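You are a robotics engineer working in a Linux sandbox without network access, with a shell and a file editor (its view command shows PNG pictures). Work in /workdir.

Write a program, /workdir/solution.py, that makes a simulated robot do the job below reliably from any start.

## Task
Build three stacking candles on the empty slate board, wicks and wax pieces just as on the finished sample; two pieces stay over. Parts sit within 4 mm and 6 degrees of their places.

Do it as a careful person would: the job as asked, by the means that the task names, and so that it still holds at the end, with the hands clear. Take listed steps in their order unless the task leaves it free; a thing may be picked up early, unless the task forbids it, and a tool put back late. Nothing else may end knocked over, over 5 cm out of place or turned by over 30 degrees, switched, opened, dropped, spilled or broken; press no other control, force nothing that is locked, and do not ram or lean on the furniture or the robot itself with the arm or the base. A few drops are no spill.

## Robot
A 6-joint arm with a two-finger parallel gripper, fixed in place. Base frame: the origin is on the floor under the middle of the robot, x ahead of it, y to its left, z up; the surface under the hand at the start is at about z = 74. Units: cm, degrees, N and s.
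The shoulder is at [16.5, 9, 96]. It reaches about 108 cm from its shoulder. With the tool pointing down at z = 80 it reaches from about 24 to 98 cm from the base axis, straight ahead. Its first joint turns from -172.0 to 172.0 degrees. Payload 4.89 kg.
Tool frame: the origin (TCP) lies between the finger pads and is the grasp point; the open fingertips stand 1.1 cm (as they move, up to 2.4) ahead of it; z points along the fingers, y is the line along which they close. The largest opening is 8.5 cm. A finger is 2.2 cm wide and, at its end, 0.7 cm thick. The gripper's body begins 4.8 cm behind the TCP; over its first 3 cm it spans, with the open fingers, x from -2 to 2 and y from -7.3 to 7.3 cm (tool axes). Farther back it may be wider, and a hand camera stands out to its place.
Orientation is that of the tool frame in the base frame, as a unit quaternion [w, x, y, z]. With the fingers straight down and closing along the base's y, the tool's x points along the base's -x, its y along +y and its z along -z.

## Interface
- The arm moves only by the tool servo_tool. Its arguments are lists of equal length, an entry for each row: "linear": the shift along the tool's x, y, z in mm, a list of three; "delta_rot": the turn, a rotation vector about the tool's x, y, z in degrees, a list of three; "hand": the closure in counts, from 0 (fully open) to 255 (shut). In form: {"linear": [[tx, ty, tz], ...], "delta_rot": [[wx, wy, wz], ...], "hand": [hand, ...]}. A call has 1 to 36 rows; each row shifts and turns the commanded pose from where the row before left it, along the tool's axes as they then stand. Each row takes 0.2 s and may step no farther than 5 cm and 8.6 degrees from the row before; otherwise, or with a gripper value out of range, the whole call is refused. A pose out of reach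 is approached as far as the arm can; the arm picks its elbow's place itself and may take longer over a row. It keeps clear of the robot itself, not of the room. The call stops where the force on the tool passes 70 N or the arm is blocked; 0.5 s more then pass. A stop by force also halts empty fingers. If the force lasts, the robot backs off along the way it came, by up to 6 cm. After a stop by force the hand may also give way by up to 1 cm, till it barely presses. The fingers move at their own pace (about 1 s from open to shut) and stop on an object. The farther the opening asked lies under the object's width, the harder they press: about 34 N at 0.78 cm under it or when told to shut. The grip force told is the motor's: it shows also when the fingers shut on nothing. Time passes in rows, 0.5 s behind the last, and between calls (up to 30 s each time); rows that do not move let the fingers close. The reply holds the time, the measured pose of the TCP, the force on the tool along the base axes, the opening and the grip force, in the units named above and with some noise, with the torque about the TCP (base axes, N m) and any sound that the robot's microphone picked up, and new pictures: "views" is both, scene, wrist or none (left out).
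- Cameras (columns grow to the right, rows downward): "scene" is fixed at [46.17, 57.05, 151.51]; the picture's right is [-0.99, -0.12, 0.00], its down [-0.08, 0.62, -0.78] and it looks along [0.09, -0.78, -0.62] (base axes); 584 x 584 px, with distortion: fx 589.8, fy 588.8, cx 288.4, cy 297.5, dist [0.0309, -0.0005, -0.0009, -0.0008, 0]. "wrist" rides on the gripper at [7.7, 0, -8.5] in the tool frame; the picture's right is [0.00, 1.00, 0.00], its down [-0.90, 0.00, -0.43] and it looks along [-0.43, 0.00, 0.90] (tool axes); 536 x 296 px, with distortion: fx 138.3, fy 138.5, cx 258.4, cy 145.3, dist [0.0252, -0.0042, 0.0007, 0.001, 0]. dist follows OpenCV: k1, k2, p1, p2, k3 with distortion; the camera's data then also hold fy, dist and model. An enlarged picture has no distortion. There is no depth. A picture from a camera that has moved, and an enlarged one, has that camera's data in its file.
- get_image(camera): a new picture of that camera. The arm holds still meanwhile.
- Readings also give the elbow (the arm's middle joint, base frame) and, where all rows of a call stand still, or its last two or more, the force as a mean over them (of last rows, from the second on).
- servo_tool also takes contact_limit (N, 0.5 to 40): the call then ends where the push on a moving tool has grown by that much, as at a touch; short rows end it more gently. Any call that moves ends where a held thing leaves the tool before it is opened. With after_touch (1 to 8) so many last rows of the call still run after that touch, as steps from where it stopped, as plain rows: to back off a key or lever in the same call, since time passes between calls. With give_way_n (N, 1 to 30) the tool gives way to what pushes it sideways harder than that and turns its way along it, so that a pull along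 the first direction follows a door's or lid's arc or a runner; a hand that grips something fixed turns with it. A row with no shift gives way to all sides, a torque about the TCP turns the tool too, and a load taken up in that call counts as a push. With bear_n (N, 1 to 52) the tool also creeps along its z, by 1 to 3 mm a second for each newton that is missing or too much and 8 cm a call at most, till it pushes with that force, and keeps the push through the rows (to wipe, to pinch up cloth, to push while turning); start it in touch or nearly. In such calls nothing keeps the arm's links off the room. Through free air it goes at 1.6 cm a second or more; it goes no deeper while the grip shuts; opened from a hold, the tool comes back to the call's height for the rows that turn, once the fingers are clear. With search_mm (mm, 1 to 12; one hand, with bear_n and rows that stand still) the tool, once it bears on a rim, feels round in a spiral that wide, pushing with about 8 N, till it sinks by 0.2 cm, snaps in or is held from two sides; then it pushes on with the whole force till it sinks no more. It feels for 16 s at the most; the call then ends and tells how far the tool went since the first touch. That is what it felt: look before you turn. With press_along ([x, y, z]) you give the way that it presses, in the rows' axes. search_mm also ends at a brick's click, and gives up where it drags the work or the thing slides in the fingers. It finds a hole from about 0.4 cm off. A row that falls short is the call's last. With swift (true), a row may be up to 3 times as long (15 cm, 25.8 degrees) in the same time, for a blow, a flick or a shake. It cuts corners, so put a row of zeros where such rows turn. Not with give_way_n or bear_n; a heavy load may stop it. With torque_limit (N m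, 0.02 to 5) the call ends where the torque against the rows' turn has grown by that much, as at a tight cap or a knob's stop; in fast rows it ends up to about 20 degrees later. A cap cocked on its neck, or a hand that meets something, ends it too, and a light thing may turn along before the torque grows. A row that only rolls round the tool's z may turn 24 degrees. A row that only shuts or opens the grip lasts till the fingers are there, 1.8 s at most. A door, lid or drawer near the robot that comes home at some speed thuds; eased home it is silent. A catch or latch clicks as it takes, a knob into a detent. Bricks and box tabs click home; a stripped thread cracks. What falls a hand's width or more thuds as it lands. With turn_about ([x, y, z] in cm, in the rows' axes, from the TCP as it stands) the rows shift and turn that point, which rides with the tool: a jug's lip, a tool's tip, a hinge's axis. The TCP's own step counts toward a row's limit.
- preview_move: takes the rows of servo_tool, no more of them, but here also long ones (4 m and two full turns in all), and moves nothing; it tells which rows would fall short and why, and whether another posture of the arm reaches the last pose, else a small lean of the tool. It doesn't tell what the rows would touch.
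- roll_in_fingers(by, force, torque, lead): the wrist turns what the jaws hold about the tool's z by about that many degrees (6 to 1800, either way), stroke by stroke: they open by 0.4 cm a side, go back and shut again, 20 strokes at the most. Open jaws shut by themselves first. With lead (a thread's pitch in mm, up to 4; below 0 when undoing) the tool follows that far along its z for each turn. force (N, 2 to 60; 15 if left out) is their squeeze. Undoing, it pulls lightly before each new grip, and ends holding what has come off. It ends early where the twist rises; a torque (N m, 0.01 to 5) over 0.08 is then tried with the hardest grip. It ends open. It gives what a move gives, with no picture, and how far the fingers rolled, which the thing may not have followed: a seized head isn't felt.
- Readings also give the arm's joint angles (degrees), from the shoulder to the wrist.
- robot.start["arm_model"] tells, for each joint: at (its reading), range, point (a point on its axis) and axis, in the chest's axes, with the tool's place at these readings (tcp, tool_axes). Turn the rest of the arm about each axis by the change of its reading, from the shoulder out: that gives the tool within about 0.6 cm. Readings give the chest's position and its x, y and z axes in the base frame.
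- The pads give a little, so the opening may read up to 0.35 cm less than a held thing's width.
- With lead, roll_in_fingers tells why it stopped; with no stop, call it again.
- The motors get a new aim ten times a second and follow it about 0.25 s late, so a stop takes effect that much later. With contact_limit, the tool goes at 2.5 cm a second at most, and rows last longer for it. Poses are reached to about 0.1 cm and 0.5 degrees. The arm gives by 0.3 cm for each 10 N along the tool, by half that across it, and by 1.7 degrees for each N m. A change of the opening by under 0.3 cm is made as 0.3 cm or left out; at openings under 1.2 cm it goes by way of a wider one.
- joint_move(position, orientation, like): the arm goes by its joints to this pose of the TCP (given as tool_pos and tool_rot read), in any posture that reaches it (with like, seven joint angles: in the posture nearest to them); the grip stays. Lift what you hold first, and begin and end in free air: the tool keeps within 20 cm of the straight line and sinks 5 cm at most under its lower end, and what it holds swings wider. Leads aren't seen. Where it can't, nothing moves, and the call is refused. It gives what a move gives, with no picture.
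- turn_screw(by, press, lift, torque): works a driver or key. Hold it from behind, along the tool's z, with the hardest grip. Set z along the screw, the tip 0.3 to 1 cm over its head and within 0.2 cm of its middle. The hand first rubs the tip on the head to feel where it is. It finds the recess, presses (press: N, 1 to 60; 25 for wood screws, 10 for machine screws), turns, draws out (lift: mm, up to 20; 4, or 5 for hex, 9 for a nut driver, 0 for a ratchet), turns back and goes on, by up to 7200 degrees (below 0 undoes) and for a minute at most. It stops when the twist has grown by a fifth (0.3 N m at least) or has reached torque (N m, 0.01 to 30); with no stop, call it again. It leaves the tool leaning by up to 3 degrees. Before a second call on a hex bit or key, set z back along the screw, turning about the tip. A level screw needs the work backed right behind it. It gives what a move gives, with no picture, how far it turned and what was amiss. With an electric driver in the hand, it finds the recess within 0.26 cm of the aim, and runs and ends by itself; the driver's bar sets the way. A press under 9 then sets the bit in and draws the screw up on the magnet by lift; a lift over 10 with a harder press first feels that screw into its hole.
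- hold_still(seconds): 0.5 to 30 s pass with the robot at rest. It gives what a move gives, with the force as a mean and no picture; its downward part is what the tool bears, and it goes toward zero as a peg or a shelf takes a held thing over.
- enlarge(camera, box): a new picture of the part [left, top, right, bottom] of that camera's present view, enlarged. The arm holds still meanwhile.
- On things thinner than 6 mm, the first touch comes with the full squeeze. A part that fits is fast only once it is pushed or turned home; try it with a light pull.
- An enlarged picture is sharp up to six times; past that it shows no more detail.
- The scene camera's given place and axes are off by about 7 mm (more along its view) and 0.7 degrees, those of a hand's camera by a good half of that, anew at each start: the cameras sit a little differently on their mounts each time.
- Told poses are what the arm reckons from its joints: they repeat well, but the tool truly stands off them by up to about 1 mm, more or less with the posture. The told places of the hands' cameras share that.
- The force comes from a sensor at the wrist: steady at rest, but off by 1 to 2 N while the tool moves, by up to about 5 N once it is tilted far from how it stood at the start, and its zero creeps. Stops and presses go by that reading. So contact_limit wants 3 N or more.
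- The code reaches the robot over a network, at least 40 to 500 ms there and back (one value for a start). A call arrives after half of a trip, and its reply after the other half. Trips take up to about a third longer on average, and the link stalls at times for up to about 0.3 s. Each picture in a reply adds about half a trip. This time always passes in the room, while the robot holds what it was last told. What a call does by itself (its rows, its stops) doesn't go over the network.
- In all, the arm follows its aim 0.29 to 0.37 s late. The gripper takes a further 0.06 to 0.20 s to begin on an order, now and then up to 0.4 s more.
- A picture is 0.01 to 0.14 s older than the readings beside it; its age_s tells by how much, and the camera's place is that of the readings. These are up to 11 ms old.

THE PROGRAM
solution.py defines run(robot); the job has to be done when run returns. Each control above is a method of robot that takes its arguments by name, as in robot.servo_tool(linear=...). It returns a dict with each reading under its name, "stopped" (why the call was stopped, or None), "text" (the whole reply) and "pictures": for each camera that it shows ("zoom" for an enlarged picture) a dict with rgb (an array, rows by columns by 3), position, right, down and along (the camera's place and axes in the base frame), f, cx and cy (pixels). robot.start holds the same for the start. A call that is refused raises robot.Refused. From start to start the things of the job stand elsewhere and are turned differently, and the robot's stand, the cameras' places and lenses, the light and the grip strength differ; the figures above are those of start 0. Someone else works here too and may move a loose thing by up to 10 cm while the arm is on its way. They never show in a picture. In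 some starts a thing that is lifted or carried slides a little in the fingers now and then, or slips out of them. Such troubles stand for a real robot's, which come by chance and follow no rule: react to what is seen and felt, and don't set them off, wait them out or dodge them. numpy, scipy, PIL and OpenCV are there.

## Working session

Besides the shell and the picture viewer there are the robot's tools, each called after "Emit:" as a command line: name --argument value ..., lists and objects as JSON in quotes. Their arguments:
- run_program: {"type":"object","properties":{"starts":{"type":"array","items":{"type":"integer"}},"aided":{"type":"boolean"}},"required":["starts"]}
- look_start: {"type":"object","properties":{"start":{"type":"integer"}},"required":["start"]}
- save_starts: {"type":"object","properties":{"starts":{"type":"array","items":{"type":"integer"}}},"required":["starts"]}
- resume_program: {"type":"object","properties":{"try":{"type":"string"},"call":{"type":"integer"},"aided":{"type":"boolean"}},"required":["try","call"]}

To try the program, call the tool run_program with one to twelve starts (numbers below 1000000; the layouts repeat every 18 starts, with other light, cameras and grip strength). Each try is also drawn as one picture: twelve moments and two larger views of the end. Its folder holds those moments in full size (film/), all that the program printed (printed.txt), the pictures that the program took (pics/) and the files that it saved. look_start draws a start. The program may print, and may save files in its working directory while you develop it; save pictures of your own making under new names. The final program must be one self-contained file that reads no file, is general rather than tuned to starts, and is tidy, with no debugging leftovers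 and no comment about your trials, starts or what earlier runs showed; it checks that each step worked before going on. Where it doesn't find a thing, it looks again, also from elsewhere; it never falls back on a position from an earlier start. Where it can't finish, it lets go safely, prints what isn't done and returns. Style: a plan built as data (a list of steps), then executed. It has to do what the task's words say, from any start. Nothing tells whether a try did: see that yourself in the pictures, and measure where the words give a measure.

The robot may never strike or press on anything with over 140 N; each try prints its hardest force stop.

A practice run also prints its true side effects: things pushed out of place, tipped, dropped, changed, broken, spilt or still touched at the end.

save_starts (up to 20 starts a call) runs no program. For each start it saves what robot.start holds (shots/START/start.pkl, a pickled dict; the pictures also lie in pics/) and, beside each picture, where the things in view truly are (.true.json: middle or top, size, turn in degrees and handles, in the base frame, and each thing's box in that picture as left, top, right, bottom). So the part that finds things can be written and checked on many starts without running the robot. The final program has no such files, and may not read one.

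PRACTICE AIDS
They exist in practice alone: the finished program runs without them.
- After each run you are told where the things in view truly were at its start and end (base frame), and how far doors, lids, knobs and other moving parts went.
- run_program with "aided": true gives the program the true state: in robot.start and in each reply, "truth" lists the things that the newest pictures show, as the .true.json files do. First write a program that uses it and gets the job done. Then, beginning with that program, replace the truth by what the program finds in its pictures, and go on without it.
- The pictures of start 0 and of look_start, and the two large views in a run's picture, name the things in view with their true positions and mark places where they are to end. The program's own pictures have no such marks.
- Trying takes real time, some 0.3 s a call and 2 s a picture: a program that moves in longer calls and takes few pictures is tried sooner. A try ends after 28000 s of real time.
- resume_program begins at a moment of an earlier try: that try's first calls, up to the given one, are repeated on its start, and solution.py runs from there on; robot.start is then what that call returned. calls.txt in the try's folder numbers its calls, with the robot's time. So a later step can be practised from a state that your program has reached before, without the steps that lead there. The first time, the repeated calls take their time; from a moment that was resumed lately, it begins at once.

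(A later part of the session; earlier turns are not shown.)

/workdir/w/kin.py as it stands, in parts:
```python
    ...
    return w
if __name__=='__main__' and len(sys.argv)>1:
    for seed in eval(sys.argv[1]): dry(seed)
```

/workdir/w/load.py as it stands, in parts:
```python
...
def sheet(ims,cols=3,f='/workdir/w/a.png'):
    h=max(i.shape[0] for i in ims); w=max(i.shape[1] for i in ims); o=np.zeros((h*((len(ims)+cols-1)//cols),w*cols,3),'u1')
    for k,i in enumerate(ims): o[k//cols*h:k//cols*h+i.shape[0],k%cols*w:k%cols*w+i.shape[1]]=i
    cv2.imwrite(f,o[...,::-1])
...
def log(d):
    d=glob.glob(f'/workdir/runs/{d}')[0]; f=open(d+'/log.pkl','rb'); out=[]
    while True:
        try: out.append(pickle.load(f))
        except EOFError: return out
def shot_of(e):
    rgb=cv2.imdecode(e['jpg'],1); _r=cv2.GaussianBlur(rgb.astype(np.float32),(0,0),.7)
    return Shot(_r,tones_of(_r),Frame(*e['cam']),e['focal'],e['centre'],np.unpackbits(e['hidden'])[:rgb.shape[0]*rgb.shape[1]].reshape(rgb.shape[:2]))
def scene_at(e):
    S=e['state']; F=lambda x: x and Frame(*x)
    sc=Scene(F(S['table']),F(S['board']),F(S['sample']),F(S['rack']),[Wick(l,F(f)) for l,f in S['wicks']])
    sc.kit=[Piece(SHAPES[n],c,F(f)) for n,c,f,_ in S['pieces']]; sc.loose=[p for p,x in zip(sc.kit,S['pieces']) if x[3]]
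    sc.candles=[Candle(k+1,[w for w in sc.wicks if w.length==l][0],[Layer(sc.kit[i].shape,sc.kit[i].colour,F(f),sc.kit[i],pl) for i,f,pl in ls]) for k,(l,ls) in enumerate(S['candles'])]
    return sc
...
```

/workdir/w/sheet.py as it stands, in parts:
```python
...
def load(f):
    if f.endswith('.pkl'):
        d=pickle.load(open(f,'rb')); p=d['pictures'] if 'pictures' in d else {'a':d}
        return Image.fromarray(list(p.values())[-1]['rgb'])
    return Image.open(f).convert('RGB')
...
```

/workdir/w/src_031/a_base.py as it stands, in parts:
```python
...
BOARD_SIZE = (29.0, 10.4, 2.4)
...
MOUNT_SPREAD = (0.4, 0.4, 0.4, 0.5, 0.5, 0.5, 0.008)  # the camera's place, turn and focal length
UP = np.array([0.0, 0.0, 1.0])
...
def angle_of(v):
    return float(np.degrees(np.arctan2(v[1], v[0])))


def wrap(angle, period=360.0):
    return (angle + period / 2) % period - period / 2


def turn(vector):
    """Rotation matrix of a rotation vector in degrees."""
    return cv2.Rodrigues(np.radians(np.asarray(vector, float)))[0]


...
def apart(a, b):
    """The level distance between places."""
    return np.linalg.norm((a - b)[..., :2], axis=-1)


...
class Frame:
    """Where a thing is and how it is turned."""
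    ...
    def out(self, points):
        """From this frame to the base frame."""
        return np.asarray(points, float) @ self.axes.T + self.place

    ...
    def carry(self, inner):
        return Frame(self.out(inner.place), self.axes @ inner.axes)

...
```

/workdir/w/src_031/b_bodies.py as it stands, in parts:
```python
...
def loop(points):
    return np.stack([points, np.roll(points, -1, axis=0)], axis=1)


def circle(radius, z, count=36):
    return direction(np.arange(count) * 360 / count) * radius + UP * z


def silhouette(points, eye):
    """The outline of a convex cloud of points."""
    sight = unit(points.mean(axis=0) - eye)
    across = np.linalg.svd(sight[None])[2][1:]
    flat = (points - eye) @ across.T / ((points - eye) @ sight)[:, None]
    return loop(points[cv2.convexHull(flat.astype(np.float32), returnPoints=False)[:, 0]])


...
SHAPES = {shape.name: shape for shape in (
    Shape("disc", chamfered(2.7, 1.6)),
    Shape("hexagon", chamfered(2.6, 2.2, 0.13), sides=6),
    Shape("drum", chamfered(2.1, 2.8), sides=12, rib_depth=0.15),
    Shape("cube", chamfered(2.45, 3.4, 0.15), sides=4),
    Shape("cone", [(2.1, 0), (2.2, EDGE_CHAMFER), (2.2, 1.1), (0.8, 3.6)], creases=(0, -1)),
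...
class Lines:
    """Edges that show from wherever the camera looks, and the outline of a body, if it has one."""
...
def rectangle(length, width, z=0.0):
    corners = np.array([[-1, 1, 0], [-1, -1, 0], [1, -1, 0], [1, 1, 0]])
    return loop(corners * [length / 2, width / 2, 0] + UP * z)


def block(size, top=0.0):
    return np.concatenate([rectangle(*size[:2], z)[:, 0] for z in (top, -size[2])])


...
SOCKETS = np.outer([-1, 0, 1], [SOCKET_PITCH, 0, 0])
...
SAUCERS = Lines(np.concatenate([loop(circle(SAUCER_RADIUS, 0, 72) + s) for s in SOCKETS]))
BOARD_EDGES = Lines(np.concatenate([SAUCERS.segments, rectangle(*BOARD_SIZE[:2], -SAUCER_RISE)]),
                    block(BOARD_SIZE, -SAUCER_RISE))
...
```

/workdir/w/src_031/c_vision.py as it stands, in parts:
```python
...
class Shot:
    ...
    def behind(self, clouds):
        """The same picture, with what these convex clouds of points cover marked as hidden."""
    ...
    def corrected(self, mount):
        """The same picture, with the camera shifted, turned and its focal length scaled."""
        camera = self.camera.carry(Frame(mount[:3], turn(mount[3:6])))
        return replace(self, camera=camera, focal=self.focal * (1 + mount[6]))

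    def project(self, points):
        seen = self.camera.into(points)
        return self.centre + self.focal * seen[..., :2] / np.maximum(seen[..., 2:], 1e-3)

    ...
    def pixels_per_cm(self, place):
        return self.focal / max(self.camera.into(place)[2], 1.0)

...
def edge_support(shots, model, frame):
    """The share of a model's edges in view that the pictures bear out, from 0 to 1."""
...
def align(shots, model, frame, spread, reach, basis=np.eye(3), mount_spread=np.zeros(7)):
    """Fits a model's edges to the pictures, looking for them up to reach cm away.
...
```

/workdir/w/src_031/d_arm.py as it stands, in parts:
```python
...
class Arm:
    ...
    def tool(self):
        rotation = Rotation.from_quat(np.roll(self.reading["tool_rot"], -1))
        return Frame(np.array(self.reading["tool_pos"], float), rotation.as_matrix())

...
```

Emit:
run_program --starts '[7002,7003,7004,7005,7006,7007,7008,7009,7010]'

```text
start 7002: the program ran to its end; ended at 1190 s after 645 calls; force stops 0; side effects: none; picture: runs/032_start7002/film.png
truly, at the start (base frame, cm): slate candle board middle [49.7, -37.0, 75.2], turned -135.0 degrees; short wooden wick middle [62.1, -23.0, 81.9], turned -135.0 degrees; blue wax disc middle [46.6, -58.1, 74.8], turned 48.0 degrees; cream wax cube middle [46.9, -24.2, 75.7], turned -67.0 degrees; red ribbed wax drum middle [65.2, -0.3, 75.4], turned -90.0 degrees; yellow wax cone middle [13.9, -51.8, 75.8], turned -16.0 degrees; long wooden wick middle [65.8, -26.0, 84.7], turned -135.0 degrees; green wax cube middle [58.7, -8.1, 75.7], turned 177.0 degrees; cream wax ball middle [22.0, -54.6, 75.9], turned -156.0 degrees; yellow ribbed wax drum middle [55.7, -45.9, 75.4], turned 55.0 degrees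; blue wax cube middle [79.1, -4.4, 75.7], turned -138.0 degrees; pink wax ball middle [64.0, -38.1, 75.9], turned 101.0 degrees; medium wooden wick middle [58.6, -19.5, 83.2], turned -135.0 degrees; purple ribbed wax drum middle [30.5, -42.5, 75.4], turned 4.0 degrees; yellow wax disc middle [91.0, -13.3, 74.8], turned -7.0 degrees; green wax ball middle [78.7, -20.4, 75.9], turned 77.0 degrees
truly, at the end (base frame, cm): slate candle board middle [49.7, -37.0, 75.2], turned -135.0 degrees; blue wax disc middle [56.4, -30.2, 77.2], turned 48.0 degrees; cream wax cube middle [56.5, -30.3, 79.7], turned 0.0 degrees; red ribbed wax drum middle [56.5, -30.3, 82.8], turned -105.0 degrees; yellow wax cone middle [56.4, -30.3, 86.0], turned 14.0 degrees; long wooden wick middle [49.7, -37.0, 84.8], turned -134.0 degrees; green wax cube middle [49.7, -37.1, 78.1], turned 180.0 degrees; cream wax ball middle [49.8, -37.0, 81.7], turned -156.0 degrees; yellow ribbed wax drum middle [49.7, -37.0, 85.0], turned 45.0 degrees; blue wax cube middle [49.7, -37.0, 88.1], turned 180.0 degrees; pink wax ball middle [49.8, -37.0, 91.7], turned 101.0 degrees; medium wooden wick middle [42.9, -43.6, 83.3], turned -130.0 degrees; purple ribbed wax drum middle [42.9, -43.6, 77.8], turned 15.0 degrees; yellow wax disc middle [42.9, -43.6, 80.0], turned -6.0 degrees; green wax ball middle [42.9, -43.6, 82.7], turned 77.0 degrees; cream wax hexagon middle [42.9, -43.6, 85.7], turned -15.0 degrees
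The three candles are built.

start 7003: the program ran to its end; ended at 1166 s after 657 calls; force stops 0; side effects: none; picture: runs/032_start7003/film.png
truly, at the start (base frame, cm): slate candle board middle [60.3, -54.7, 75.2], turned -135.0 degrees; short wooden wick middle [75.1, -40.8, 81.9], turned -140.0 degrees; blue wax disc middle [25.0, -86.3, 74.8], turned -79.0 degrees; cream wax cube middle [60.0, -40.7, 75.7], turned -84.0 degrees; red ribbed wax drum middle [80.4, -52.4, 75.4], turned -6.0 degrees; yellow wax cone middle [29.3, -63.7, 75.8], turned -132.0 degrees; long wooden wick middle [78.5, -44.1, 84.7], turned -140.0 degrees; green wax cube middle [86.5, -35.8, 75.7], turned 107.0 degrees; cream wax ball middle [36.8, -73.8, 75.9], turned 53.0 degrees; yellow ribbed wax drum middle [39.6, -49.2, 75.4], turned -159.0 degrees; blue wax cube middle [88.9, -17.3, 75.7], turned 39.0 degrees; pink wax ball middle [61.2, -71.4, 75.9], turned 162.0 degrees; medium wooden wick middle [72.0, -37.0, 83.2], turned -140.0 degrees; purple ribbed wax drum middle [23.7, -73.4, 75.4], turned 153.0 degrees; yellow wax disc middle [74.6, -21.6, 74.8], turned -25.0 degrees; green wax ball middle [64.6, -33.6, 75.9], turned 11.0 degrees
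truly, at the end (base frame, cm): slate candle board middle [60.3, -54.7, 75.2], turned -135.0 degrees; blue wax disc middle [67.0, -48.0, 77.2], turned -80.0 degrees; cream wax cube middle [67.1, -48.0, 79.7], turned -90.0 degrees; red ribbed wax drum middle [67.1, -48.1, 82.8], turned -15.0 degrees; yellow wax cone middle [67.1, -48.0, 86.0], turned -132.0 degrees; green wax cube middle [60.4, -54.7, 78.1], turned 90.0 degrees; cream wax ball middle [60.4, -54.7, 81.7], turned 38.0 degrees; yellow ribbed wax drum middle [60.3, -54.7, 85.0], turned -165.0 degrees; blue wax cube middle [60.3, -54.8, 88.1], turned 0.0 degrees; pink wax ball middle [60.4, -54.7, 91.7], turned 161.0 degrees; medium wooden wick middle [53.6, -61.4, 83.2], turned -140.0 degrees; purple ribbed wax drum middle [53.6, -61.5, 77.8], turned 165.0 degrees; yellow wax disc middle [53.6, -61.4, 80.0], turned -25.0 degrees; green wax ball middle [53.6, -61.4, 82.7], turned -2.0 degrees; cream wax hexagon middle [53.6, -61.5, 85.7], turned -15.0 degrees; red wax cone middle [53.6, -61.4, 88.6], turned -109.0 degrees
Trouble with 'put the ball, piece 3, on candle 3': the piece is not where it was.
The three candles are built.

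start 7004: the program ran to its end; ended at 1042 s after 667 calls; force stops 0; side effects: none; picture: runs/032_start7004/film.png
truly, at the start (base frame, cm): slate candle board middle [51.0, -43.8, 75.2], turned -136.0 degrees; short wooden wick middle [64.7, -30.0, 81.9], turned -141.0 degrees; blue wax disc middle [33.3, -57.6, 74.8], turned -19.0 degrees; cream wax cube middle [47.8, -20.0, 75.7], turned -60.0 degrees; red ribbed wax drum middle [55.2, -55.4, 75.4], turned -77.0 degrees; yellow wax cone middle [20.4, -53.1, 75.8], turned 73.0 degrees; long wooden wick middle [68.0, -33.4, 84.7], turned -141.0 degrees; green wax cube middle [73.9, -15.0, 75.7], turned -35.0 degrees; cream wax ball middle [17.6, -68.2, 75.9], turned -135.0 degrees; yellow ribbed wax drum middle [37.8, -41.5, 75.4], turned -34.0 degrees; blue wax cube middle [77.2, -29.8, 75.7], turned -70.0 degrees; pink wax ball middle [44.0, -27.5, 75.9], turned -149.0 degrees; medium wooden wick middle [61.6, -26.1, 83.2], turned -141.0 degrees; purple ribbed wax drum middle [27.6, -40.6, 75.4], turned 116.0 degrees; yellow wax disc middle [71.2, -0.4, 74.8], turned 133.0 degrees; green wax ball middle [56.2, -13.4, 75.9], turned -134.0 degrees
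truly, at the end (base frame, cm): slate candle board middle [51.0, -43.8, 75.2], turned -136.0 degrees; blue wax disc middle [57.8, -37.1, 77.2], turned -31.0 degrees; cream wax cube middle [57.8, -37.2, 79.7], turned -2.0 degrees; red ribbed wax drum middle [57.8, -37.1, 82.8], turned -46.0 degrees; yellow wax cone middle [57.8, -37.2, 86.0], turned 71.0 degrees; green wax cube middle [50.9, -43.7, 78.1], turned -1.0 degrees; cream wax ball middle [51.0, -43.8, 81.7], turned -135.0 degrees; yellow ribbed wax drum middle [50.9, -43.7, 85.0], turned -106.0 degrees; blue wax cube middle [50.9, -43.7, 88.1], turned -91.0 degrees; pink wax ball middle [50.9, -43.8, 91.7], turned -150.0 degrees; medium wooden wick middle [44.1, -50.3, 83.3], turned -148.0 degrees; purple ribbed wax drum middle [44.0, -50.3, 77.8], turned 134.0 degrees; yellow wax disc middle [44.0, -50.3, 80.0], turned 133.0 degrees; green wax ball middle [44.0, -50.3, 82.7], turned -135.0 degrees; cream wax hexagon middle [44.1, -50.3, 85.7], turned -136.0 degrees; red wax cone middle [44.0, -50.3, 88.6], turned 38.0 degrees
Trouble with 'put the disc, piece 1, on candle 1': the fingers did not close on it as they should.
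The three candles are built.

start 7005: the program ran to its end; ended at 1239 s after 682 calls; force stops 0; side effects: none; picture: runs/032_start7005/film.png
truly, at the start (base frame, cm): slate candle board middle [52.7, -41.5, 75.2], turned -134.0 degrees; short wooden wick middle [65.9, -25.1, 81.9], turned -126.0 degrees; blue wax disc middle [34.7, -56.1, 74.8], turned 52.0 degrees; cream wax cube middle [71.3, -39.2, 75.7], turned 45.0 degrees; red ribbed wax drum middle [81.4, -20.7, 75.4], turned 88.0 degrees; yellow wax cone middle [25.0, -60.9, 75.8], turned 65.0 degrees; long wooden wick middle [69.9, -27.6, 84.7], turned -126.0 degrees; green wax cube middle [64.0, -10.8, 75.7], turned -140.0 degrees; cream wax ball middle [16.2, -68.7, 75.9], turned 177.0 degrees; yellow ribbed wax drum middle [60.1, -49.4, 75.4], turned 135.0 degrees; blue wax cube middle [90.0, -8.5, 75.7], turned -166.0 degrees; pink wax ball middle [77.0, -34.8, 75.9], turned 161.0 degrees; medium wooden wick middle [61.9, -22.2, 83.2], turned -126.0 degrees; purple ribbed wax drum middle [38.0, -36.3, 75.4], turned -152.0 degrees; yellow wax disc middle [77.6, -10.5, 74.8], turned -65.0 degrees; green wax ball middle [51.9, -22.4, 75.9], turned -134.0 degrees
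truly, at the end (base frame, cm): slate candle board middle [52.7, -41.5, 75.2], turned -134.0 degrees; blue wax disc middle [59.1, -34.5, 77.2], turned 89.0 degrees; cream wax cube middle [59.2, -34.6, 79.7], turned 1.0 degrees; red ribbed wax drum middle [59.1, -34.6, 82.8], turned 76.0 degrees; yellow wax cone middle [59.1, -34.5, 86.0], turned 65.0 degrees; green wax cube middle [52.5, -41.4, 78.1], turned -179.0 degrees; cream wax ball middle [52.6, -41.5, 81.7], turned 179.0 degrees; yellow ribbed wax drum middle [52.5, -41.4, 85.0], turned 136.0 degrees; blue wax cube middle [52.6, -41.4, 88.1], turned -179.0 degrees; pink wax ball middle [52.6, -41.4, 91.7], turned -153.0 degrees; medium wooden wick middle [46.0, -48.3, 83.3], turned -126.0 degrees; yellow wax disc middle [45.9, -48.2, 80.0], turned -63.0 degrees; green wax ball middle [45.9, -48.2, 82.7], turned -133.0 degrees; cream wax hexagon middle [45.9, -48.2, 85.7], turned -74.0 degrees; red wax cone middle [45.9, -48.2, 88.6], turned -177.0 degrees; blue wax ball middle [43.7, -31.0, 75.9], turned -135.0 degrees
Trouble with 'put the disc, piece 1, on candle 1': the piece is not where it was.
The three candles are built.

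start 7006: the program ran to its end; ended at 1200 s after 683 calls; force stops 0; side effects: none; picture: runs/032_start7006/film.png
truly, at the start (base frame, cm): slate candle board middle [64.1, -35.6, 75.2], turned -133.0 degrees; short wooden wick middle [78.1, -21.9, 81.9], turned -142.0 degrees; blue wax disc middle [36.5, -50.3, 74.8], turned -54.0 degrees; cream wax cube middle [66.1, -12.7, 75.7], turned -144.0 degrees; red ribbed wax drum middle [92.5, -26.6, 75.4], turned -47.0 degrees; yellow wax cone middle [27.7, -56.7, 75.8], turned -170.0 degrees; long wooden wick middle [81.3, -25.4, 84.7], turned -142.0 degrees; green wax cube middle [73.5, -4.2, 75.7], turned -141.0 degrees; cream wax ball middle [48.9, -49.0, 75.9], turned 40.0 degrees; yellow ribbed wax drum middle [78.1, -36.7, 75.4], turned 143.0 degrees; blue wax cube middle [88.2, 8.8, 75.7], turned -141.0 degrees; pink wax ball middle [60.2, -22.0, 75.9], turned -49.0 degrees; medium wooden wick middle [75.1, -18.0, 83.2], turned -142.0 degrees; purple ribbed wax drum middle [42.7, -45.3, 75.4], turned 64.0 degrees; yellow wax disc middle [97.1, -4.6, 74.8], turned 23.0 degrees; green wax ball middle [86.1, -4.9, 75.9], turned 44.0 degrees
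truly, at the end (base frame, cm): slate candle board middle [64.1, -35.6, 75.2], turned -133.0 degrees; short wooden wick middle [70.7, -28.7, 82.0], turned -142.0 degrees; blue wax disc middle [70.6, -28.7, 77.2], turned -66.0 degrees; cream wax cube middle [70.7, -28.7, 79.7], turned -179.0 degrees; red ribbed wax drum middle [70.7, -28.8, 82.8], turned -44.0 degrees; yellow wax cone middle [70.6, -28.7, 86.0], turned -169.0 degrees; long wooden wick middle [64.1, -35.6, 84.9], turned -143.0 degrees; green wax cube middle [64.1, -35.6, 78.1], turned -178.0 degrees; cream wax ball middle [64.1, -35.7, 81.7], turned 42.0 degrees; yellow ribbed wax drum middle [64.2, -35.7, 85.0], turned 137.0 degrees; blue wax cube middle [64.1, -35.6, 88.1], turned -178.0 degrees; pink wax ball middle [64.1, -35.6, 91.7], turned -32.0 degrees; medium wooden wick middle [57.5, -42.4, 83.2], turned -141.0 degrees; purple ribbed wax drum middle [57.4, -42.4, 77.8], turned 77.0 degrees; yellow wax disc middle [57.5, -42.4, 80.0], turned 28.0 degrees; green wax ball middle [57.6, -42.5, 82.7], turned 42.0 degrees
Trouble with 'put the drum, piece 1, on candle 3': the piece is not where it was.
The three candles are built.

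start 7007: the program ran to its end; ended at 1355 s after 662 calls; force stops 0; side effects: none; picture: runs/032_start7007/film.png
truly, at the start (base frame, cm): slate candle board middle [56.0, -61.4, 75.2], turned 45.0 degrees; short wooden wick middle [66.2, -40.9, 81.9], turned -127.0 degrees; blue wax disc middle [37.6, -61.6, 74.8], turned -35.0 degrees; cream wax cube middle [75.0, -50.3, 75.7], turned -19.0 degrees; red ribbed wax drum middle [93.0, -34.1, 75.4], turned -73.0 degrees; yellow wax cone middle [14.8, -78.0, 75.8], turned -118.0 degrees; long wooden wick middle [70.2, -43.4, 84.7], turned -127.0 degrees; green wax cube middle [85.1, -37.7, 75.7], turned 101.0 degrees; cream wax ball middle [24.4, -71.8, 75.9], turned -140.0 degrees; yellow ribbed wax drum middle [51.6, -36.5, 75.4], turned 64.0 degrees; blue wax cube middle [74.0, -19.9, 75.7], turned 177.0 degrees; pink wax ball middle [79.7, -43.8, 75.9], turned 47.0 degrees; medium wooden wick middle [62.2, -37.9, 83.2], turned -127.0 degrees; purple ribbed wax drum middle [18.9, -65.9, 75.4], turned 63.0 degrees; yellow wax disc middle [82.4, -24.3, 74.8], turned -164.0 degrees; green wax ball middle [65.6, -24.3, 75.9], turned -131.0 degrees
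truly, at the end (base frame, cm): slate candle board middle [55.2, -60.5, 75.2], turned 45.0 degrees; blue wax disc middle [61.7, -53.7, 77.2], turned -34.0 degrees; cream wax cube middle [61.7, -53.7, 79.7], turned 0.0 degrees; red ribbed wax drum middle [61.7, -53.7, 82.8], turned -75.0 degrees; yellow wax cone middle [61.6, -53.5, 86.0], turned -120.0 degrees; green wax cube middle [55.0, -60.4, 78.1], turned 90.0 degrees; cream wax ball middle [55.1, -60.4, 81.7], turned -139.0 degrees; yellow ribbed wax drum middle [55.1, -60.4, 85.0], turned 75.0 degrees; blue wax cube middle [55.0, -60.4, 88.1], turned 180.0 degrees; pink wax ball middle [55.1, -60.4, 91.7], turned 48.0 degrees; medium wooden wick middle [48.4, -67.1, 83.3], turned -129.0 degrees; yellow wax disc middle [48.3, -67.1, 80.0], turned -164.0 degrees; green wax ball middle [48.3, -67.1, 82.7], turned -130.0 degrees; cream wax hexagon middle [48.4, -67.2, 85.7], turned -15.0 degrees; red wax cone middle [48.3, -67.1, 88.6], turned 108.0 degrees; blue wax ball middle [43.7, -45.1, 75.9], turned -135.0 degrees
Trouble with 'put the drum, piece 3, on candle 2': the hand did not arrive (stopped in row 4: the held thing left the tool; the commanded pose is now the measured one).
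The three candles are built.

start 7008: the program ran to its end; ended at 1138 s after 685 calls; force stops 0; side effects: none; picture: runs/032_start7008/film.png
truly, at the start (base frame, cm): slate candle board middle [54.0, -41.2, 75.2], turned -135.0 degrees; short wooden wick middle [61.1, -21.4, 81.9], turned -136.0 degrees; blue wax disc middle [36.0, -51.7, 74.8], turned -163.0 degrees; cream wax cube middle [73.9, -28.2, 75.7], turned 108.0 degrees; red ribbed wax drum middle [68.4, -43.3, 75.4], turned 126.0 degrees; yellow wax cone middle [24.3, -44.9, 75.8], turned -117.0 degrees; long wooden wick middle [64.7, -24.5, 84.7], turned -136.0 degrees; green wax cube middle [74.6, -4.1, 75.7], turned 115.0 degrees; cream wax ball middle [23.2, -65.9, 75.9], turned 145.0 degrees; yellow ribbed wax drum middle [50.1, -26.2, 75.4], turned -91.0 degrees; blue wax cube middle [88.5, -6.0, 75.7], turned -57.0 degrees; pink wax ball middle [61.4, -51.1, 75.9], turned 69.0 degrees; medium wooden wick middle [57.6, -17.8, 83.2], turned -136.0 degrees; purple ribbed wax drum middle [24.2, -55.2, 75.4], turned 9.0 degrees; yellow wax disc middle [81.7, -18.9, 74.8], turned 128.0 degrees; green wax ball middle [89.5, -16.6, 75.9], turned 130.0 degrees
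truly, at the end (base frame, cm): slate candle board middle [54.0, -41.2, 75.2], turned -135.0 degrees; short wooden wick middle [60.7, -34.4, 82.0], turned -142.0 degrees; blue wax disc middle [60.6, -34.4, 77.2], turned 152.0 degrees; cream wax cube middle [60.7, -34.3, 79.7], turned 90.0 degrees; red ribbed wax drum middle [60.7, -34.4, 82.8], turned 135.0 degrees; yellow wax cone middle [60.6, -34.3, 86.0], turned -117.0 degrees; long wooden wick middle [54.0, -41.2, 84.8], turned -137.0 degrees; green wax cube middle [54.0, -41.1, 78.1], turned 90.0 degrees; cream wax ball middle [54.0, -41.1, 81.7], turned 130.0 degrees; yellow ribbed wax drum middle [53.9, -41.1, 85.0], turned -75.0 degrees; blue wax cube middle [54.0, -41.1, 88.1], turned -90.0 degrees; pink wax ball middle [54.0, -41.1, 91.7], turned 69.0 degrees; medium wooden wick middle [47.3, -47.9, 83.3], turned -137.0 degrees; purple ribbed wax drum middle [47.3, -47.8, 77.8], turned 15.0 degrees; yellow wax disc middle [47.2, -47.8, 80.0], turned 128.0 degrees; green wax ball middle [47.2, -47.8, 82.7], turned 130.0 degrees
Trouble with 'put the ball, piece 2, on candle 2': the piece is not where it was.
The three candles are built.

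start 7009: the program ran to its end; ended at 1103 s after 654 calls; force stops 0; side effects: none; picture: runs/032_start7009/film.png
truly, at the start (base frame, cm): slate candle board middle [49.7, -37.0, 75.2], turned -135.0 degrees; short wooden wick middle [67.3, -26.0, 81.9], turned -133.0 degrees; blue wax disc middle [52.9, -51.1, 74.8], turned -173.0 degrees; cream wax cube middle [81.4, -0.7, 75.7], turned -45.0 degrees; red ribbed wax drum middle [54.4, -18.3, 75.4], turned 7.0 degrees; yellow wax cone middle [47.8, -24.8, 75.8], turned -50.0 degrees; long wooden wick middle [71.1, -28.8, 84.7], turned -133.0 degrees; green wax cube middle [74.4, 7.7, 75.7], turned -97.0 degrees; cream wax ball middle [34.8, -50.5, 75.9], turned -133.0 degrees; yellow ribbed wax drum middle [29.5, -37.1, 75.4], turned -179.0 degrees; blue wax cube middle [83.0, -21.1, 75.7], turned -134.0 degrees; pink wax ball middle [42.2, -21.1, 75.9], turned 128.0 degrees; medium wooden wick middle [63.7, -22.6, 83.2], turned -133.0 degrees; purple ribbed wax drum middle [8.4, -60.8, 75.4], turned 71.0 degrees; yellow wax disc middle [72.4, -4.7, 74.8], turned 43.0 degrees; green wax ball middle [76.4, -17.9, 75.9], turned -164.0 degrees
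truly, at the end (base frame, cm): slate candle board middle [49.7, -37.0, 75.2], turned -135.0 degrees; short wooden wick middle [56.3, -30.2, 82.0], turned -130.0 degrees; blue wax disc middle [56.3, -30.2, 77.2], turned -174.0 degrees; cream wax cube middle [56.3, -30.2, 79.7], turned -90.0 degrees; red ribbed wax drum middle [56.3, -30.2, 82.8], turned -14.0 degrees; yellow wax cone middle [56.3, -30.2, 86.0], turned -80.0 degrees; long wooden wick middle [49.7, -37.0, 84.9], turned -130.0 degrees; green wax cube middle [49.7, -37.0, 78.1], turned -90.0 degrees; cream wax ball middle [49.6, -36.9, 81.7], turned -133.0 degrees; yellow ribbed wax drum middle [49.6, -36.9, 85.0], turned 165.0 degrees; blue wax cube middle [49.7, -37.0, 88.1], turned -90.0 degrees; pink wax ball middle [49.6, -37.0, 91.7], turned 143.0 degrees; medium wooden wick middle [42.9, -43.6, 83.3], turned -134.0 degrees; purple ribbed wax drum middle [43.0, -43.7, 77.8], turned 135.0 degrees; yellow wax disc middle [42.8, -43.6, 80.0], turned 43.0 degrees; green wax ball middle [42.8, -43.6, 82.7], turned -164.0 degrees
The three candles are built.

start 7010: the program ran to its end; ended at 1079 s after 637 calls; force stops 0; side effects: none; picture: runs/032_start7010/film.png
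truly, at the start (base frame, cm): slate candle board middle [61.8, -56.0, 75.2], turned -132.0 degrees; short wooden wick middle [71.2, -36.0, 81.9], turned -132.0 degrees; blue wax disc middle [25.2, -77.9, 74.8], turned 58.0 degrees; cream wax cube middle [62.3, -38.1, 75.7], turned 133.0 degrees; red ribbed wax drum middle [92.7, -31.3, 75.4], turned 144.0 degrees; yellow wax cone middle [28.1, -68.5, 75.8], turned -3.0 degrees; long wooden wick middle [75.0, -38.8, 84.7], turned -132.0 degrees; green wax cube middle [84.1, -37.8, 75.7], turned 43.0 degrees; cream wax ball middle [38.4, -54.6, 75.9], turned -146.0 degrees; yellow ribbed wax drum middle [55.2, -35.1, 75.4], turned 97.0 degrees; blue wax cube middle [80.8, -16.7, 75.7], turned -33.0 degrees; pink wax ball middle [78.0, -56.0, 75.9], turned -173.0 degrees; medium wooden wick middle [67.5, -32.7, 83.2], turned -132.0 degrees; purple ribbed wax drum middle [18.8, -72.2, 75.4], turned -143.0 degrees; yellow wax disc middle [82.0, -47.7, 74.8], turned 18.0 degrees; green wax ball middle [72.1, -20.3, 75.9], turned -26.0 degrees
truly, at the end (base frame, cm): slate candle board middle [61.8, -56.0, 75.2], turned -132.0 degrees; blue wax disc middle [68.1, -49.0, 77.2], turned 76.0 degrees; cream wax cube middle [68.2, -48.9, 79.7], turned 93.0 degrees; red ribbed wax drum middle [68.3, -49.0, 82.8], turned 137.0 degrees; yellow wax cone middle [68.2, -49.0, 86.0], turned -30.0 degrees; green wax cube middle [61.7, -56.0, 78.1], turned 3.0 degrees; cream wax ball middle [61.8, -56.0, 81.7], turned -143.0 degrees; yellow ribbed wax drum middle [61.9, -56.0, 85.0], turned 77.0 degrees; blue wax cube middle [61.8, -56.0, 88.1], turned 3.0 degrees; pink wax ball middle [61.8, -56.1, 91.7], turned -171.0 degrees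; medium wooden wick middle [55.5, -63.0, 83.2], turned -127.0 degrees; purple ribbed wax drum middle [55.4, -63.0, 77.8], turned -132.0 degrees; yellow wax disc middle [55.4, -63.1, 80.0], turned 20.0 degrees; green wax ball middle [55.4, -63.1, 82.7], turned -23.0 degrees; cream wax hexagon middle [55.4, -63.1, 85.7], turned 48.0 degrees; red wax cone middle [55.4, -63.0, 88.6], turned 168.0 degrees
The three candles are built.
```

```bash
cd /workdir; cat > w/t35.py <<'E'
exec(open('/workdir/w/load.py').read())
import collections
def entries(d):
    f=open(d,'rb')
    while True:
        try: yield pickle.load(f)
        except EOFError: return
def near(e,p,name):
    c=[np.array(t['centre']) for t in e['truth'] if name in t['name']]
    if not c: return None
    q=min(c,key=lambda c:np.linalg.norm(c-p)); return q if np.linalg.norm(q-p)<0.8 else None
for d in sys.argv[1:]:
  for d in sorted(glob.glob(f'/workdir/runs/{d}/log.pkl')):
    R=collections.defaultdict(list)
    for e in entries(d):
        if not e['truth']: continue
        st=e['state']; tool=Frame(*e['tool']); B=turn(UP*(angle_of(tool.axes[:,1])-90))
        if 'check_hold' in e['by'][:3] and 'slip_on' in e['by']:
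            name=st['pieces'][st['held']][0]; sh=SHAPES[name]; f=tool.carry(Frame(*st['hold'])); h=UP*sh.height/2
            q=near(e,f.out(h),name)
            if q is None: continue
            g=align([shot_of(e)],sh,f,(0.15,0.05,0.3,0,3,2*bool(sh.period)),0.2,B)[0]
            R['held before'].append((q-f.out(h))@B); R['held refit'].append((q-g.out(h))@B)
        if 'misfit_of' in e['by']:
            board=Frame(*st['board']); B=turn(UP*-45.)
            q=near(e,board.place-UP*1.2,'board')
            if q is not None: R['board'].append((q-board.place+UP*1.2)@B)
            last=e
    if not R: continue
    st=last['state']; board=Frame(*st['board'])
    for ln,ls in st['candles']:
        for i,f,pl in ls:
            name=st['pieces'][i][0]; p=board.carry(Frame(*f)).out(UP*SHAPES[name].height/2); q=near(last,p,name)
            if q is not None: R['placed'].append((q-p)@B)
    print(d.split('/')[3],'  '.join('%s n%d %s'%(k,len(v),np.median(v,0)) for k,v in R.items()),flush=True)
E
python w/t35.py '018*' '019*' '020*' '026*' '028*' 2>&1 | tail -24
```

```text
018_start1 held before n12 [-0.    0.02 -0.05]  held refit n12 [-0.01 -0.01 -0.06]  board n56 [ 0.09 -0.03  0.08]  placed n12 [-0.02 -0.02  0.08]
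018_start4 held before n12 [ 0.01 -0.06 -0.09]  held refit n12 [-0.02 -0.1  -0.11]  board n56 [ 0.04 -0.13  0.04]  placed n12 [-0.01 -0.08  0.04]
018_start6 held before n12 [ 0.07  0.04 -0.02]  held refit n12 [ 0.06  0.02 -0.03]  board n56 [0.16 0.   0.06]  placed n12 [0.06 0.01 0.06]
018_start8 held before n13 [ 0.05 -0.05 -0.03]  held refit n13 [ 0.08 -0.05 -0.03]  board n56 [ 0.15 -0.12  0.05]  placed n12 [-0.1   0.05  0.05]
018_start9 held before n13 [-0.02 -0.01  0.03]  held refit n13 [-0.02 -0.06  0.02]  board n56 [ 0.21 -0.02  0.1 ]  placed n12 [ 0.   -0.05  0.1 ]
019_start11 held before n12 [ 0.06  0.12 -0.04]  held refit n12 [ 0.05  0.1  -0.04]  board n56 [0.18 0.14 0.06]  placed n12 [0.05 0.06 0.06]
019_start12 held before n12 [0.12 0.   0.04]  held refit n12 [0.12 0.05 0.04]  board n56 [0.29 0.06 0.13]  placed n12 [0.26 0.08 0.13]
019_start13 held before n11 [-0.07  0.06 -0.09]  held refit n11 [-0.07  0.04 -0.1 ]  board n56 [0.05 0.01 0.01]  placed n12 [-0.02  0.04  0.01]
019_start14 held before n12 [ 0.02  0.03 -0.12]  held refit n12 [ 0.02  0.01 -0.13]  board n56 [ 0.09  0.14 -0.05]  placed n12 [-0.03  0.06 -0.05]
019_start15 held before n12 [ 0.05 -0.03  0.04]  held refit n12 [ 0.05 -0.05  0.02]  board n56 [ 0.19 -0.14  0.1 ]  placed n12 [ 0.07 -0.05  0.1 ]
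019_start16 held before n12 [ 0.07 -0.   -0.01]  held refit n12 [ 0.08  0.01 -0.01]  board n56 [0.16 0.03 0.1 ]  placed n12 [ 0.09 -0.    0.1 ]
019_start17 held before n12 [ 0.05  0.01 -0.01]  held refit n12 [ 0.05 -0.   -0.03]  board n56 [0.15 0.04 0.08]  placed n12 [0.05 0.02 0.08]
019_start7 held before n10 [ 0.01  0.02 -0.  ]  held refit n10 [-0.01  0.   -0.05]  board n44 [ 0.22 -0.02  0.09]  placed n10 [ 0.01 -0.02  0.09]
020_start10 held before n12 [-0.   -0.03 -0.04]  held refit n12 [ 0.03 -0.04 -0.05]  board n56 [ 0.18 -0.17  0.02]  placed n12 [0.   0.14 0.02]
020_start7 held before n12 [0.03 0.   0.01]  held refit n12 [ 0.02 -0.01  0.02]  board n56 [ 0.19 -0.12  0.08]  placed n12 [ 0.01 -0.01  0.08]
026_start1 board n80 [ 0.11 -0.07  0.07]  held before n5 [ 0.05  0.   -0.02]  held refit n5 [-0.03 -0.01 -0.01]  placed n5 [0.09 0.14 0.07]
028_start2 held before n8 [0.08 0.03 0.01]  held refit n8 [0.05 0.02 0.  ]  board n76 [ 0.22 -0.02  0.11]  placed n8 [0.14 0.02 0.11]
```

```bash
cd /workdir; cat > w/t36.py <<'E'
exec(open('/workdir/w/load.py').read())
out={}
for d in sorted(glob.glob('/workdir/runs/0[123]*/log.pkl')):
    run=d.split('/')[3]
    if run<'018' or run[:3] in('021','025','027'): continue
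    f=open(d,'rb'); C=[]; T=None
    try:
        while len(C)<7:
            e=pickle.load(f)
            if 'calibrate' in e['by'][:2]:
                for t in e['truth'] or []:
                    if 'board' in t['name']: T=t['centre']
                e['truth']=None; C.append(e)
    except EOFError: continue
    out[run]=(C,T)
pickle.dump(out,open('/workdir/w/cal.pkl','wb')); print([(k,v[1]) for k,v in out.items() if v[1]].__len__(),len(out))
C=out['019_start12'][0]; ims=[]
for e in (C[2],C[3]):
    s=shot_of(e); b=Frame(*e['state']['board']); c=s.project(b.place).astype(int); w=int(4*s.pixels_per_cm(b.place)); im=s.rgb[max(c[1]-w,0):c[1]+w,max(c[0]-w,0):c[0]+w]
    ims.append(cv2.resize(np.uint8(np.clip(im*1.5,0,255)),(420,420),interpolation=cv2.INTER_CUBIC))
sheet(ims,2)
E
python w/t36.py
```

```text
20 38
```

View /workdir/w/a.png

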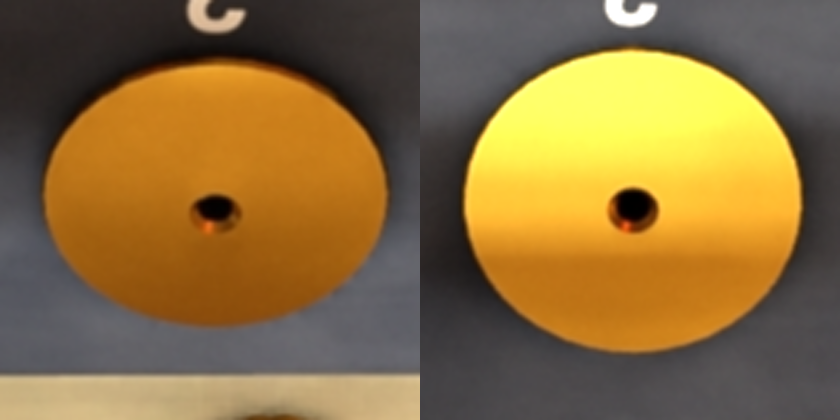

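```bash
cd /workdir; cat > w/t37.py <<'E'
exec(open('/workdir/w/load.py').read())
D=pickle.load(open('/workdir/w/cal.pkl','rb')); B=turn(UP*-45.)
@dataclass
class Sil:
    r: float; h: float
    def edges(s,eye): return np.concatenate([silhouette(np.concatenate([circle(s.r,0,72),circle(s.r,-s.h,72)])+k,eye) for k in SOCKETS])
def ring(r): return Lines(np.concatenate([loop(circle(r,0,72)+k) for k in SOCKETS]))
V={'base':(SAUCERS,.1),'zfree':(SAUCERS,1.),'r3.2':(ring(3.2),1.),'r3.15':(ring(3.15),1.),'sil':(Sil(3.2,.15),1.),'edges':(BOARD_EDGES,1.)}
R={k:[] for k in V}; P=[]; M=[]
for run,(C,T) in D.items():
    if T is None or run[:3] not in ('018','019','020','026','028','029'): continue
    shots=[shot_of(e) for e in C]; b0=Frame(*C[0]['state']['board']); T=np.array(T)+UP*1.2
    for k,(m,sz) in V.items():
        b,mt=align(shots,m,b0,(.5,.5,sz,0,0,1),.6,mount_spread=MOUNT_SPREAD)
        R[k].append([*((T-b.place)@B),edge_support([s.corrected(mt) for s in shots],m,b)])
        if k=='base':
            M.append(mt+C[0]['state']['mount']); P.append([(align([s.corrected(mt)],m,b,(.3,.3,.3,0,0,0),.1)[0].place-b.place)@B for s in shots])
np.set_printoptions(precision=3)
for k in V: print(k,len(R[k]),np.mean(R[k],0),np.std(R[k],0))
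print(np.mean(P,0).T,np.std(P,0).T); print('mount',np.mean(M,0),np.std(M,0))
E
python w/t37.py
```

```text
base 20 [-0.004 -0.007  0.068  0.845] [0.051 0.069 0.041 0.039]
zfree 20 [-0.002 -0.007  0.081  0.846] [0.053 0.069 0.05  0.039]
r3.2 20 [-0.003 -0.007  0.104  0.797] [0.053 0.07  0.054 0.04 ]
r3.15 20 [ 0.    -0.013  0.003  0.886] [0.052 0.068 0.044 0.037]
sil 20 [-0.003  0.005  0.108  0.673] [0.052 0.072 0.047 0.025]
edges 20 [ 0.031 -0.013  0.186  0.679] [0.057 0.077 0.067 0.023]
[[-0.011  0.009  0.002  0.005  0.004 -0.002 -0.01 ]
 [-0.022 -0.003  0.022  0.007  0.002 -0.004  0.001]
 [ 0.028 -0.007 -0.021 -0.004  0.001  0.001  0.03 ]] [[0.012 0.014 0.033 0.009 0.007 0.013 0.008]
 [0.017 0.011 0.022 0.011 0.008 0.008 0.013]
 [0.019 0.017 0.021 0.014 0.014 0.02  0.034]]
mount [ 0.121 -0.019 -0.026  0.069 -0.096 -0.013  0.004] [0.229 0.193 0.418 0.311 0.233 0.231 0.002]
```

```bash
cd /workdir; cat > w/t38.py <<'E'
exec(open('/workdir/w/load.py').read())
import gc
def ring(r): return Lines(np.concatenate([loop(circle(r,0,72)+k) for k in SOCKETS]))
S=ring(3.15); out=[]
for d in sorted(glob.glob('/workdir/runs/03[01]*/log.pkl')):
    f=open(d,'rb'); C=[]; I=[]; pulled=False
    while True:
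        try: e=pickle.load(f)
        except EOFError: break
        if 'calibrate' in e['by'][:2]: C.append(e)
        if 'pull_board' in e['by']: pulled=True
        if 'inspect' in e['by'][:3] and np.size(e['target'])==24: I.append(e)
    if pulled: continue
    b,mt=align([shot_of(e) for e in C],S,Frame(*C[0]['state']['board']),(.5,.5,.1,0,0,1),.6,mount_spread=MOUNT_SPREAD)
    dm=C[0]['state']['mount']+mt-I[0]['state']['mount']
    pairs=[I[k:k+2] for k in (0,2,4,10,20,30,38) if k+1<len(I)]
    out.append((d.split('/')[3],_F(b) if False else (b.place,b.axes),dm,pairs))
pickle.dump(out,open('/workdir/w/insp.pkl','wb')); print(len(out),np.mean([o[2] for o in out],0))
E
python w/t38.py; cat > w/t39.py <<'E'
exec(open('/workdir/w/load.py').read())
def ring(r): return Lines(np.concatenate([loop(circle(r,0,72)+k) for k in SOCKETS]))
S=ring(3.15); O=pickle.load(open('/workdir/w/insp.pkl','rb'))
def views(pair,dm):
    sc=scene_at(pair[0]); cov=[p.points for c in sc.candles for p in c.pieces]
    return [shot_of(e).corrected(dm).behind(cov) for e in pair]
data=[(Frame(*b),[views(p,dm) for p in pairs]) for run,b,dm,pairs in O]
np.set_printoptions(precision=3)
def test(name,model):
    R=[]
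    for b,vs in data:
        B=turn(UP*(-45+wrap(b.yaw+90+45,180)))
        for v in vs:
            f=align(v,model,b,(.3,.3,0,0,0,1),.4)[0]; R.append([*((f.place-b.place)@B)[:2],edge_support(v,model,f),apart(f.out(SOCKETS),b.out(SOCKETS)).max()])
    R=np.array(R); print(name,R.mean(0),R.std(0),'max %.2f'%R[:,3].max(),flush=True)
if __name__=='__main__':
    test('saucers',S)
    for z in (.1,.15,.2,.25): test('top %.2f'%z,Lines(rectangle(*BOARD_SIZE[:2],-z)))
    test('all',Lines(np.concatenate([S.segments,rectangle(*BOARD_SIZE[:2],-.15)]),block(BOARD_SIZE,-.15)))
    test('no body',Lines(np.concatenate([S.segments,rectangle(*BOARD_SIZE[:2],-.15)])))
E
python w/t39.py
```

```text
15 [-0.02  0.07  0.06  0.1   0.03  0.02 -0.  ]
saucers [-0.05  -0.009  0.731  0.087] [0.04  0.033 0.082 0.05 ] max 0.19
top 0.10 [-0.175  0.007  0.623  0.196] [0.037 0.068 0.069 0.044] max 0.35
top 0.15 [-0.138  0.005  0.691  0.156] [0.031 0.055 0.068 0.037] max 0.26
top 0.20 [-0.099  0.     0.771  0.113] [0.026 0.04  0.064 0.029] max 0.18
top 0.25 [-0.058 -0.001  0.846  0.07 ] [0.023 0.025 0.059 0.023] max 0.13
all [-0.121  0.001  0.57   0.144] [0.033 0.051 0.046 0.034] max 0.23
no body [-0.129 -0.001  0.667  0.146] [0.028 0.053 0.043 0.032] max 0.22
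```

```bash
cd /workdir && ls && ls src w && cat w/t39.py && grep -n "SAUCER_RISE\|SAUCER_RADIUS" src/*.py
```

```text
__pycache__
pics
runs
shots
solution.py
src
start0
w
src:
a_base.py
b_bodies.py
c_vision.py
d_arm.py
e_scene.py
f_look.py
g_sample.py
h_handle.py
i_steps.py
j_plan.py

w:
L26.pkl
L28.pkl
a.png
b.png
build.sh
cal.pkl
cal.py
cams.py
d1.py
dims.py
dims2.py
drop.py
drums.pkl
e1.py
e10.py
e11.py
e12.py
e2.py
e3.py
e4.py
e5.py
e6.py
e7.py
e8.py
e9.py
ed.py
feet.pkl
final_032.py
geo.py
giveup.py
ident.py
insp.pkl
k1.txt
k2.txt
kin.py
kin2.py
layouts.pkl
lib0.py
lib1.py
load.py
m1.py
m2.py
mk_over.py
o1.txt
o2.txt
over.pkl
rec.py
sheet.py
sheet0.png
sheet1.png
sheet2.png
show.sh
src_017
src_019
src_021
src_031
stats.py
t.py
t1.py
t10.py
t11.py
t12.py
t13.py
t14.py
t15.py
t2.py
t20.py
t21.py
t22.py
t23.py
t24.py
t25.py
t26.py
t27.py
t28.py
t29.py
t3.py
t30.py
t31.py
t32.py
t33.py
t34.py
t35.py
t36.py
t37.py
t38.py
t39.py
t4.py
t5.py
t6.py
t7.py
t8.py
t9.py
unused.py
views10.pkl
x.py
exec(open('/workdir/w/load.py').read())
def ring(r): return Lines(np.concatenate([loop(circle(r,0,72)+k) for k in SOCKETS]))
S=ring(3.15); O=pickle.load(open('/workdir/w/insp.pkl','rb'))
def views(pair,dm):
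    sc=scene_at(pair[0]); cov=[p.points for c in sc.candles for p in c.pieces]
    return [shot_of(e).corrected(dm).behind(cov) for e in pair]
data=[(Frame(*b),[views(p,dm) for p in pairs]) for run,b,dm,pairs in O]
np.set_printoptions(precision=3)
def test(name,model):
    R=[]
    for b,vs in data:
        B=turn(UP*(-45+wrap(b.yaw+90+45,180)))
        for v in vs:
            f=align(v,model,b,(.3,.3,0,0,0,1),.4)[0]; R.append([*((f.place-b.place)@B)[:2],edge_support(v,model,f),apart(f.out(SOCKETS),b.out(SOCKETS)).max()])
    R=np.array(R); print(name,R.mean(0),R.std(0),'max %.2f'%R[:,3].max(),flush=True)
if __name__=='__main__':
    test('saucers',S)
    for z in (.1,.15,.2,.25): test('top %.2f'%z,Lines(rectangle(*BOARD_SIZE[:2],-z)))
    test('all',Lines(np.concatenate([S.segments,rectangle(*BOARD_SIZE[:2],-.15)]),block(BOARD_SIZE,-.15)))
    test('no body',Lines(np.concatenate([S.segments,rectangle(*BOARD_SIZE[:2],-.15)])))
src/a_base.py:29:SAUCER_RADIUS, SAUCER_RISE = 3.19, 0.15
src/b_bodies.py:163:SAUCERS = Lines(np.concatenate([loop(circle(SAUCER_RADIUS, 0, 72) + s) for s in SOCKETS]))
src/b_bodies.py:164:BOARD_EDGES = Lines(np.concatenate([SAUCERS.segments, rectangle(*BOARD_SIZE[:2], -SAUCER_RISE)]),
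src/b_bodies.py:165:                    block(BOARD_SIZE, -SAUCER_RISE))
src/c_vision.py:282:    return np.hypot(x - SOCKET_PITCH * np.clip(np.rint(x / SOCKET_PITCH), -1, 1), y) < SAUCER_RADIUS
src/f_look.py:134:        shots.append(worker.arm.snap(scene.board.out(SOCKETS), SAUCER_RADIUS + 1))
src/i_steps.py:43:    edge = scene.board.place + ahead * (BOARD_SIZE[1] / 2 + 0.6) - UP * SAUCER_RISE
src/i_steps.py:53:    shots = [arm.snap(board.out(SOCKETS), SAUCER_RADIUS + 2)
src/i_steps.py:147:    beside = mouth + basis[:, 1] * SAUCER_RADIUS / 2
src/i_steps.py:150:    shots = [worker.snap([mouth, mouth + UP * 3], SAUCER_RADIUS, wick)]
src/i_steps.py:170:    room = Room([solid.grown(SAUCER_RADIUS / 2) for solid in scene.solids([candle.wick])],
```

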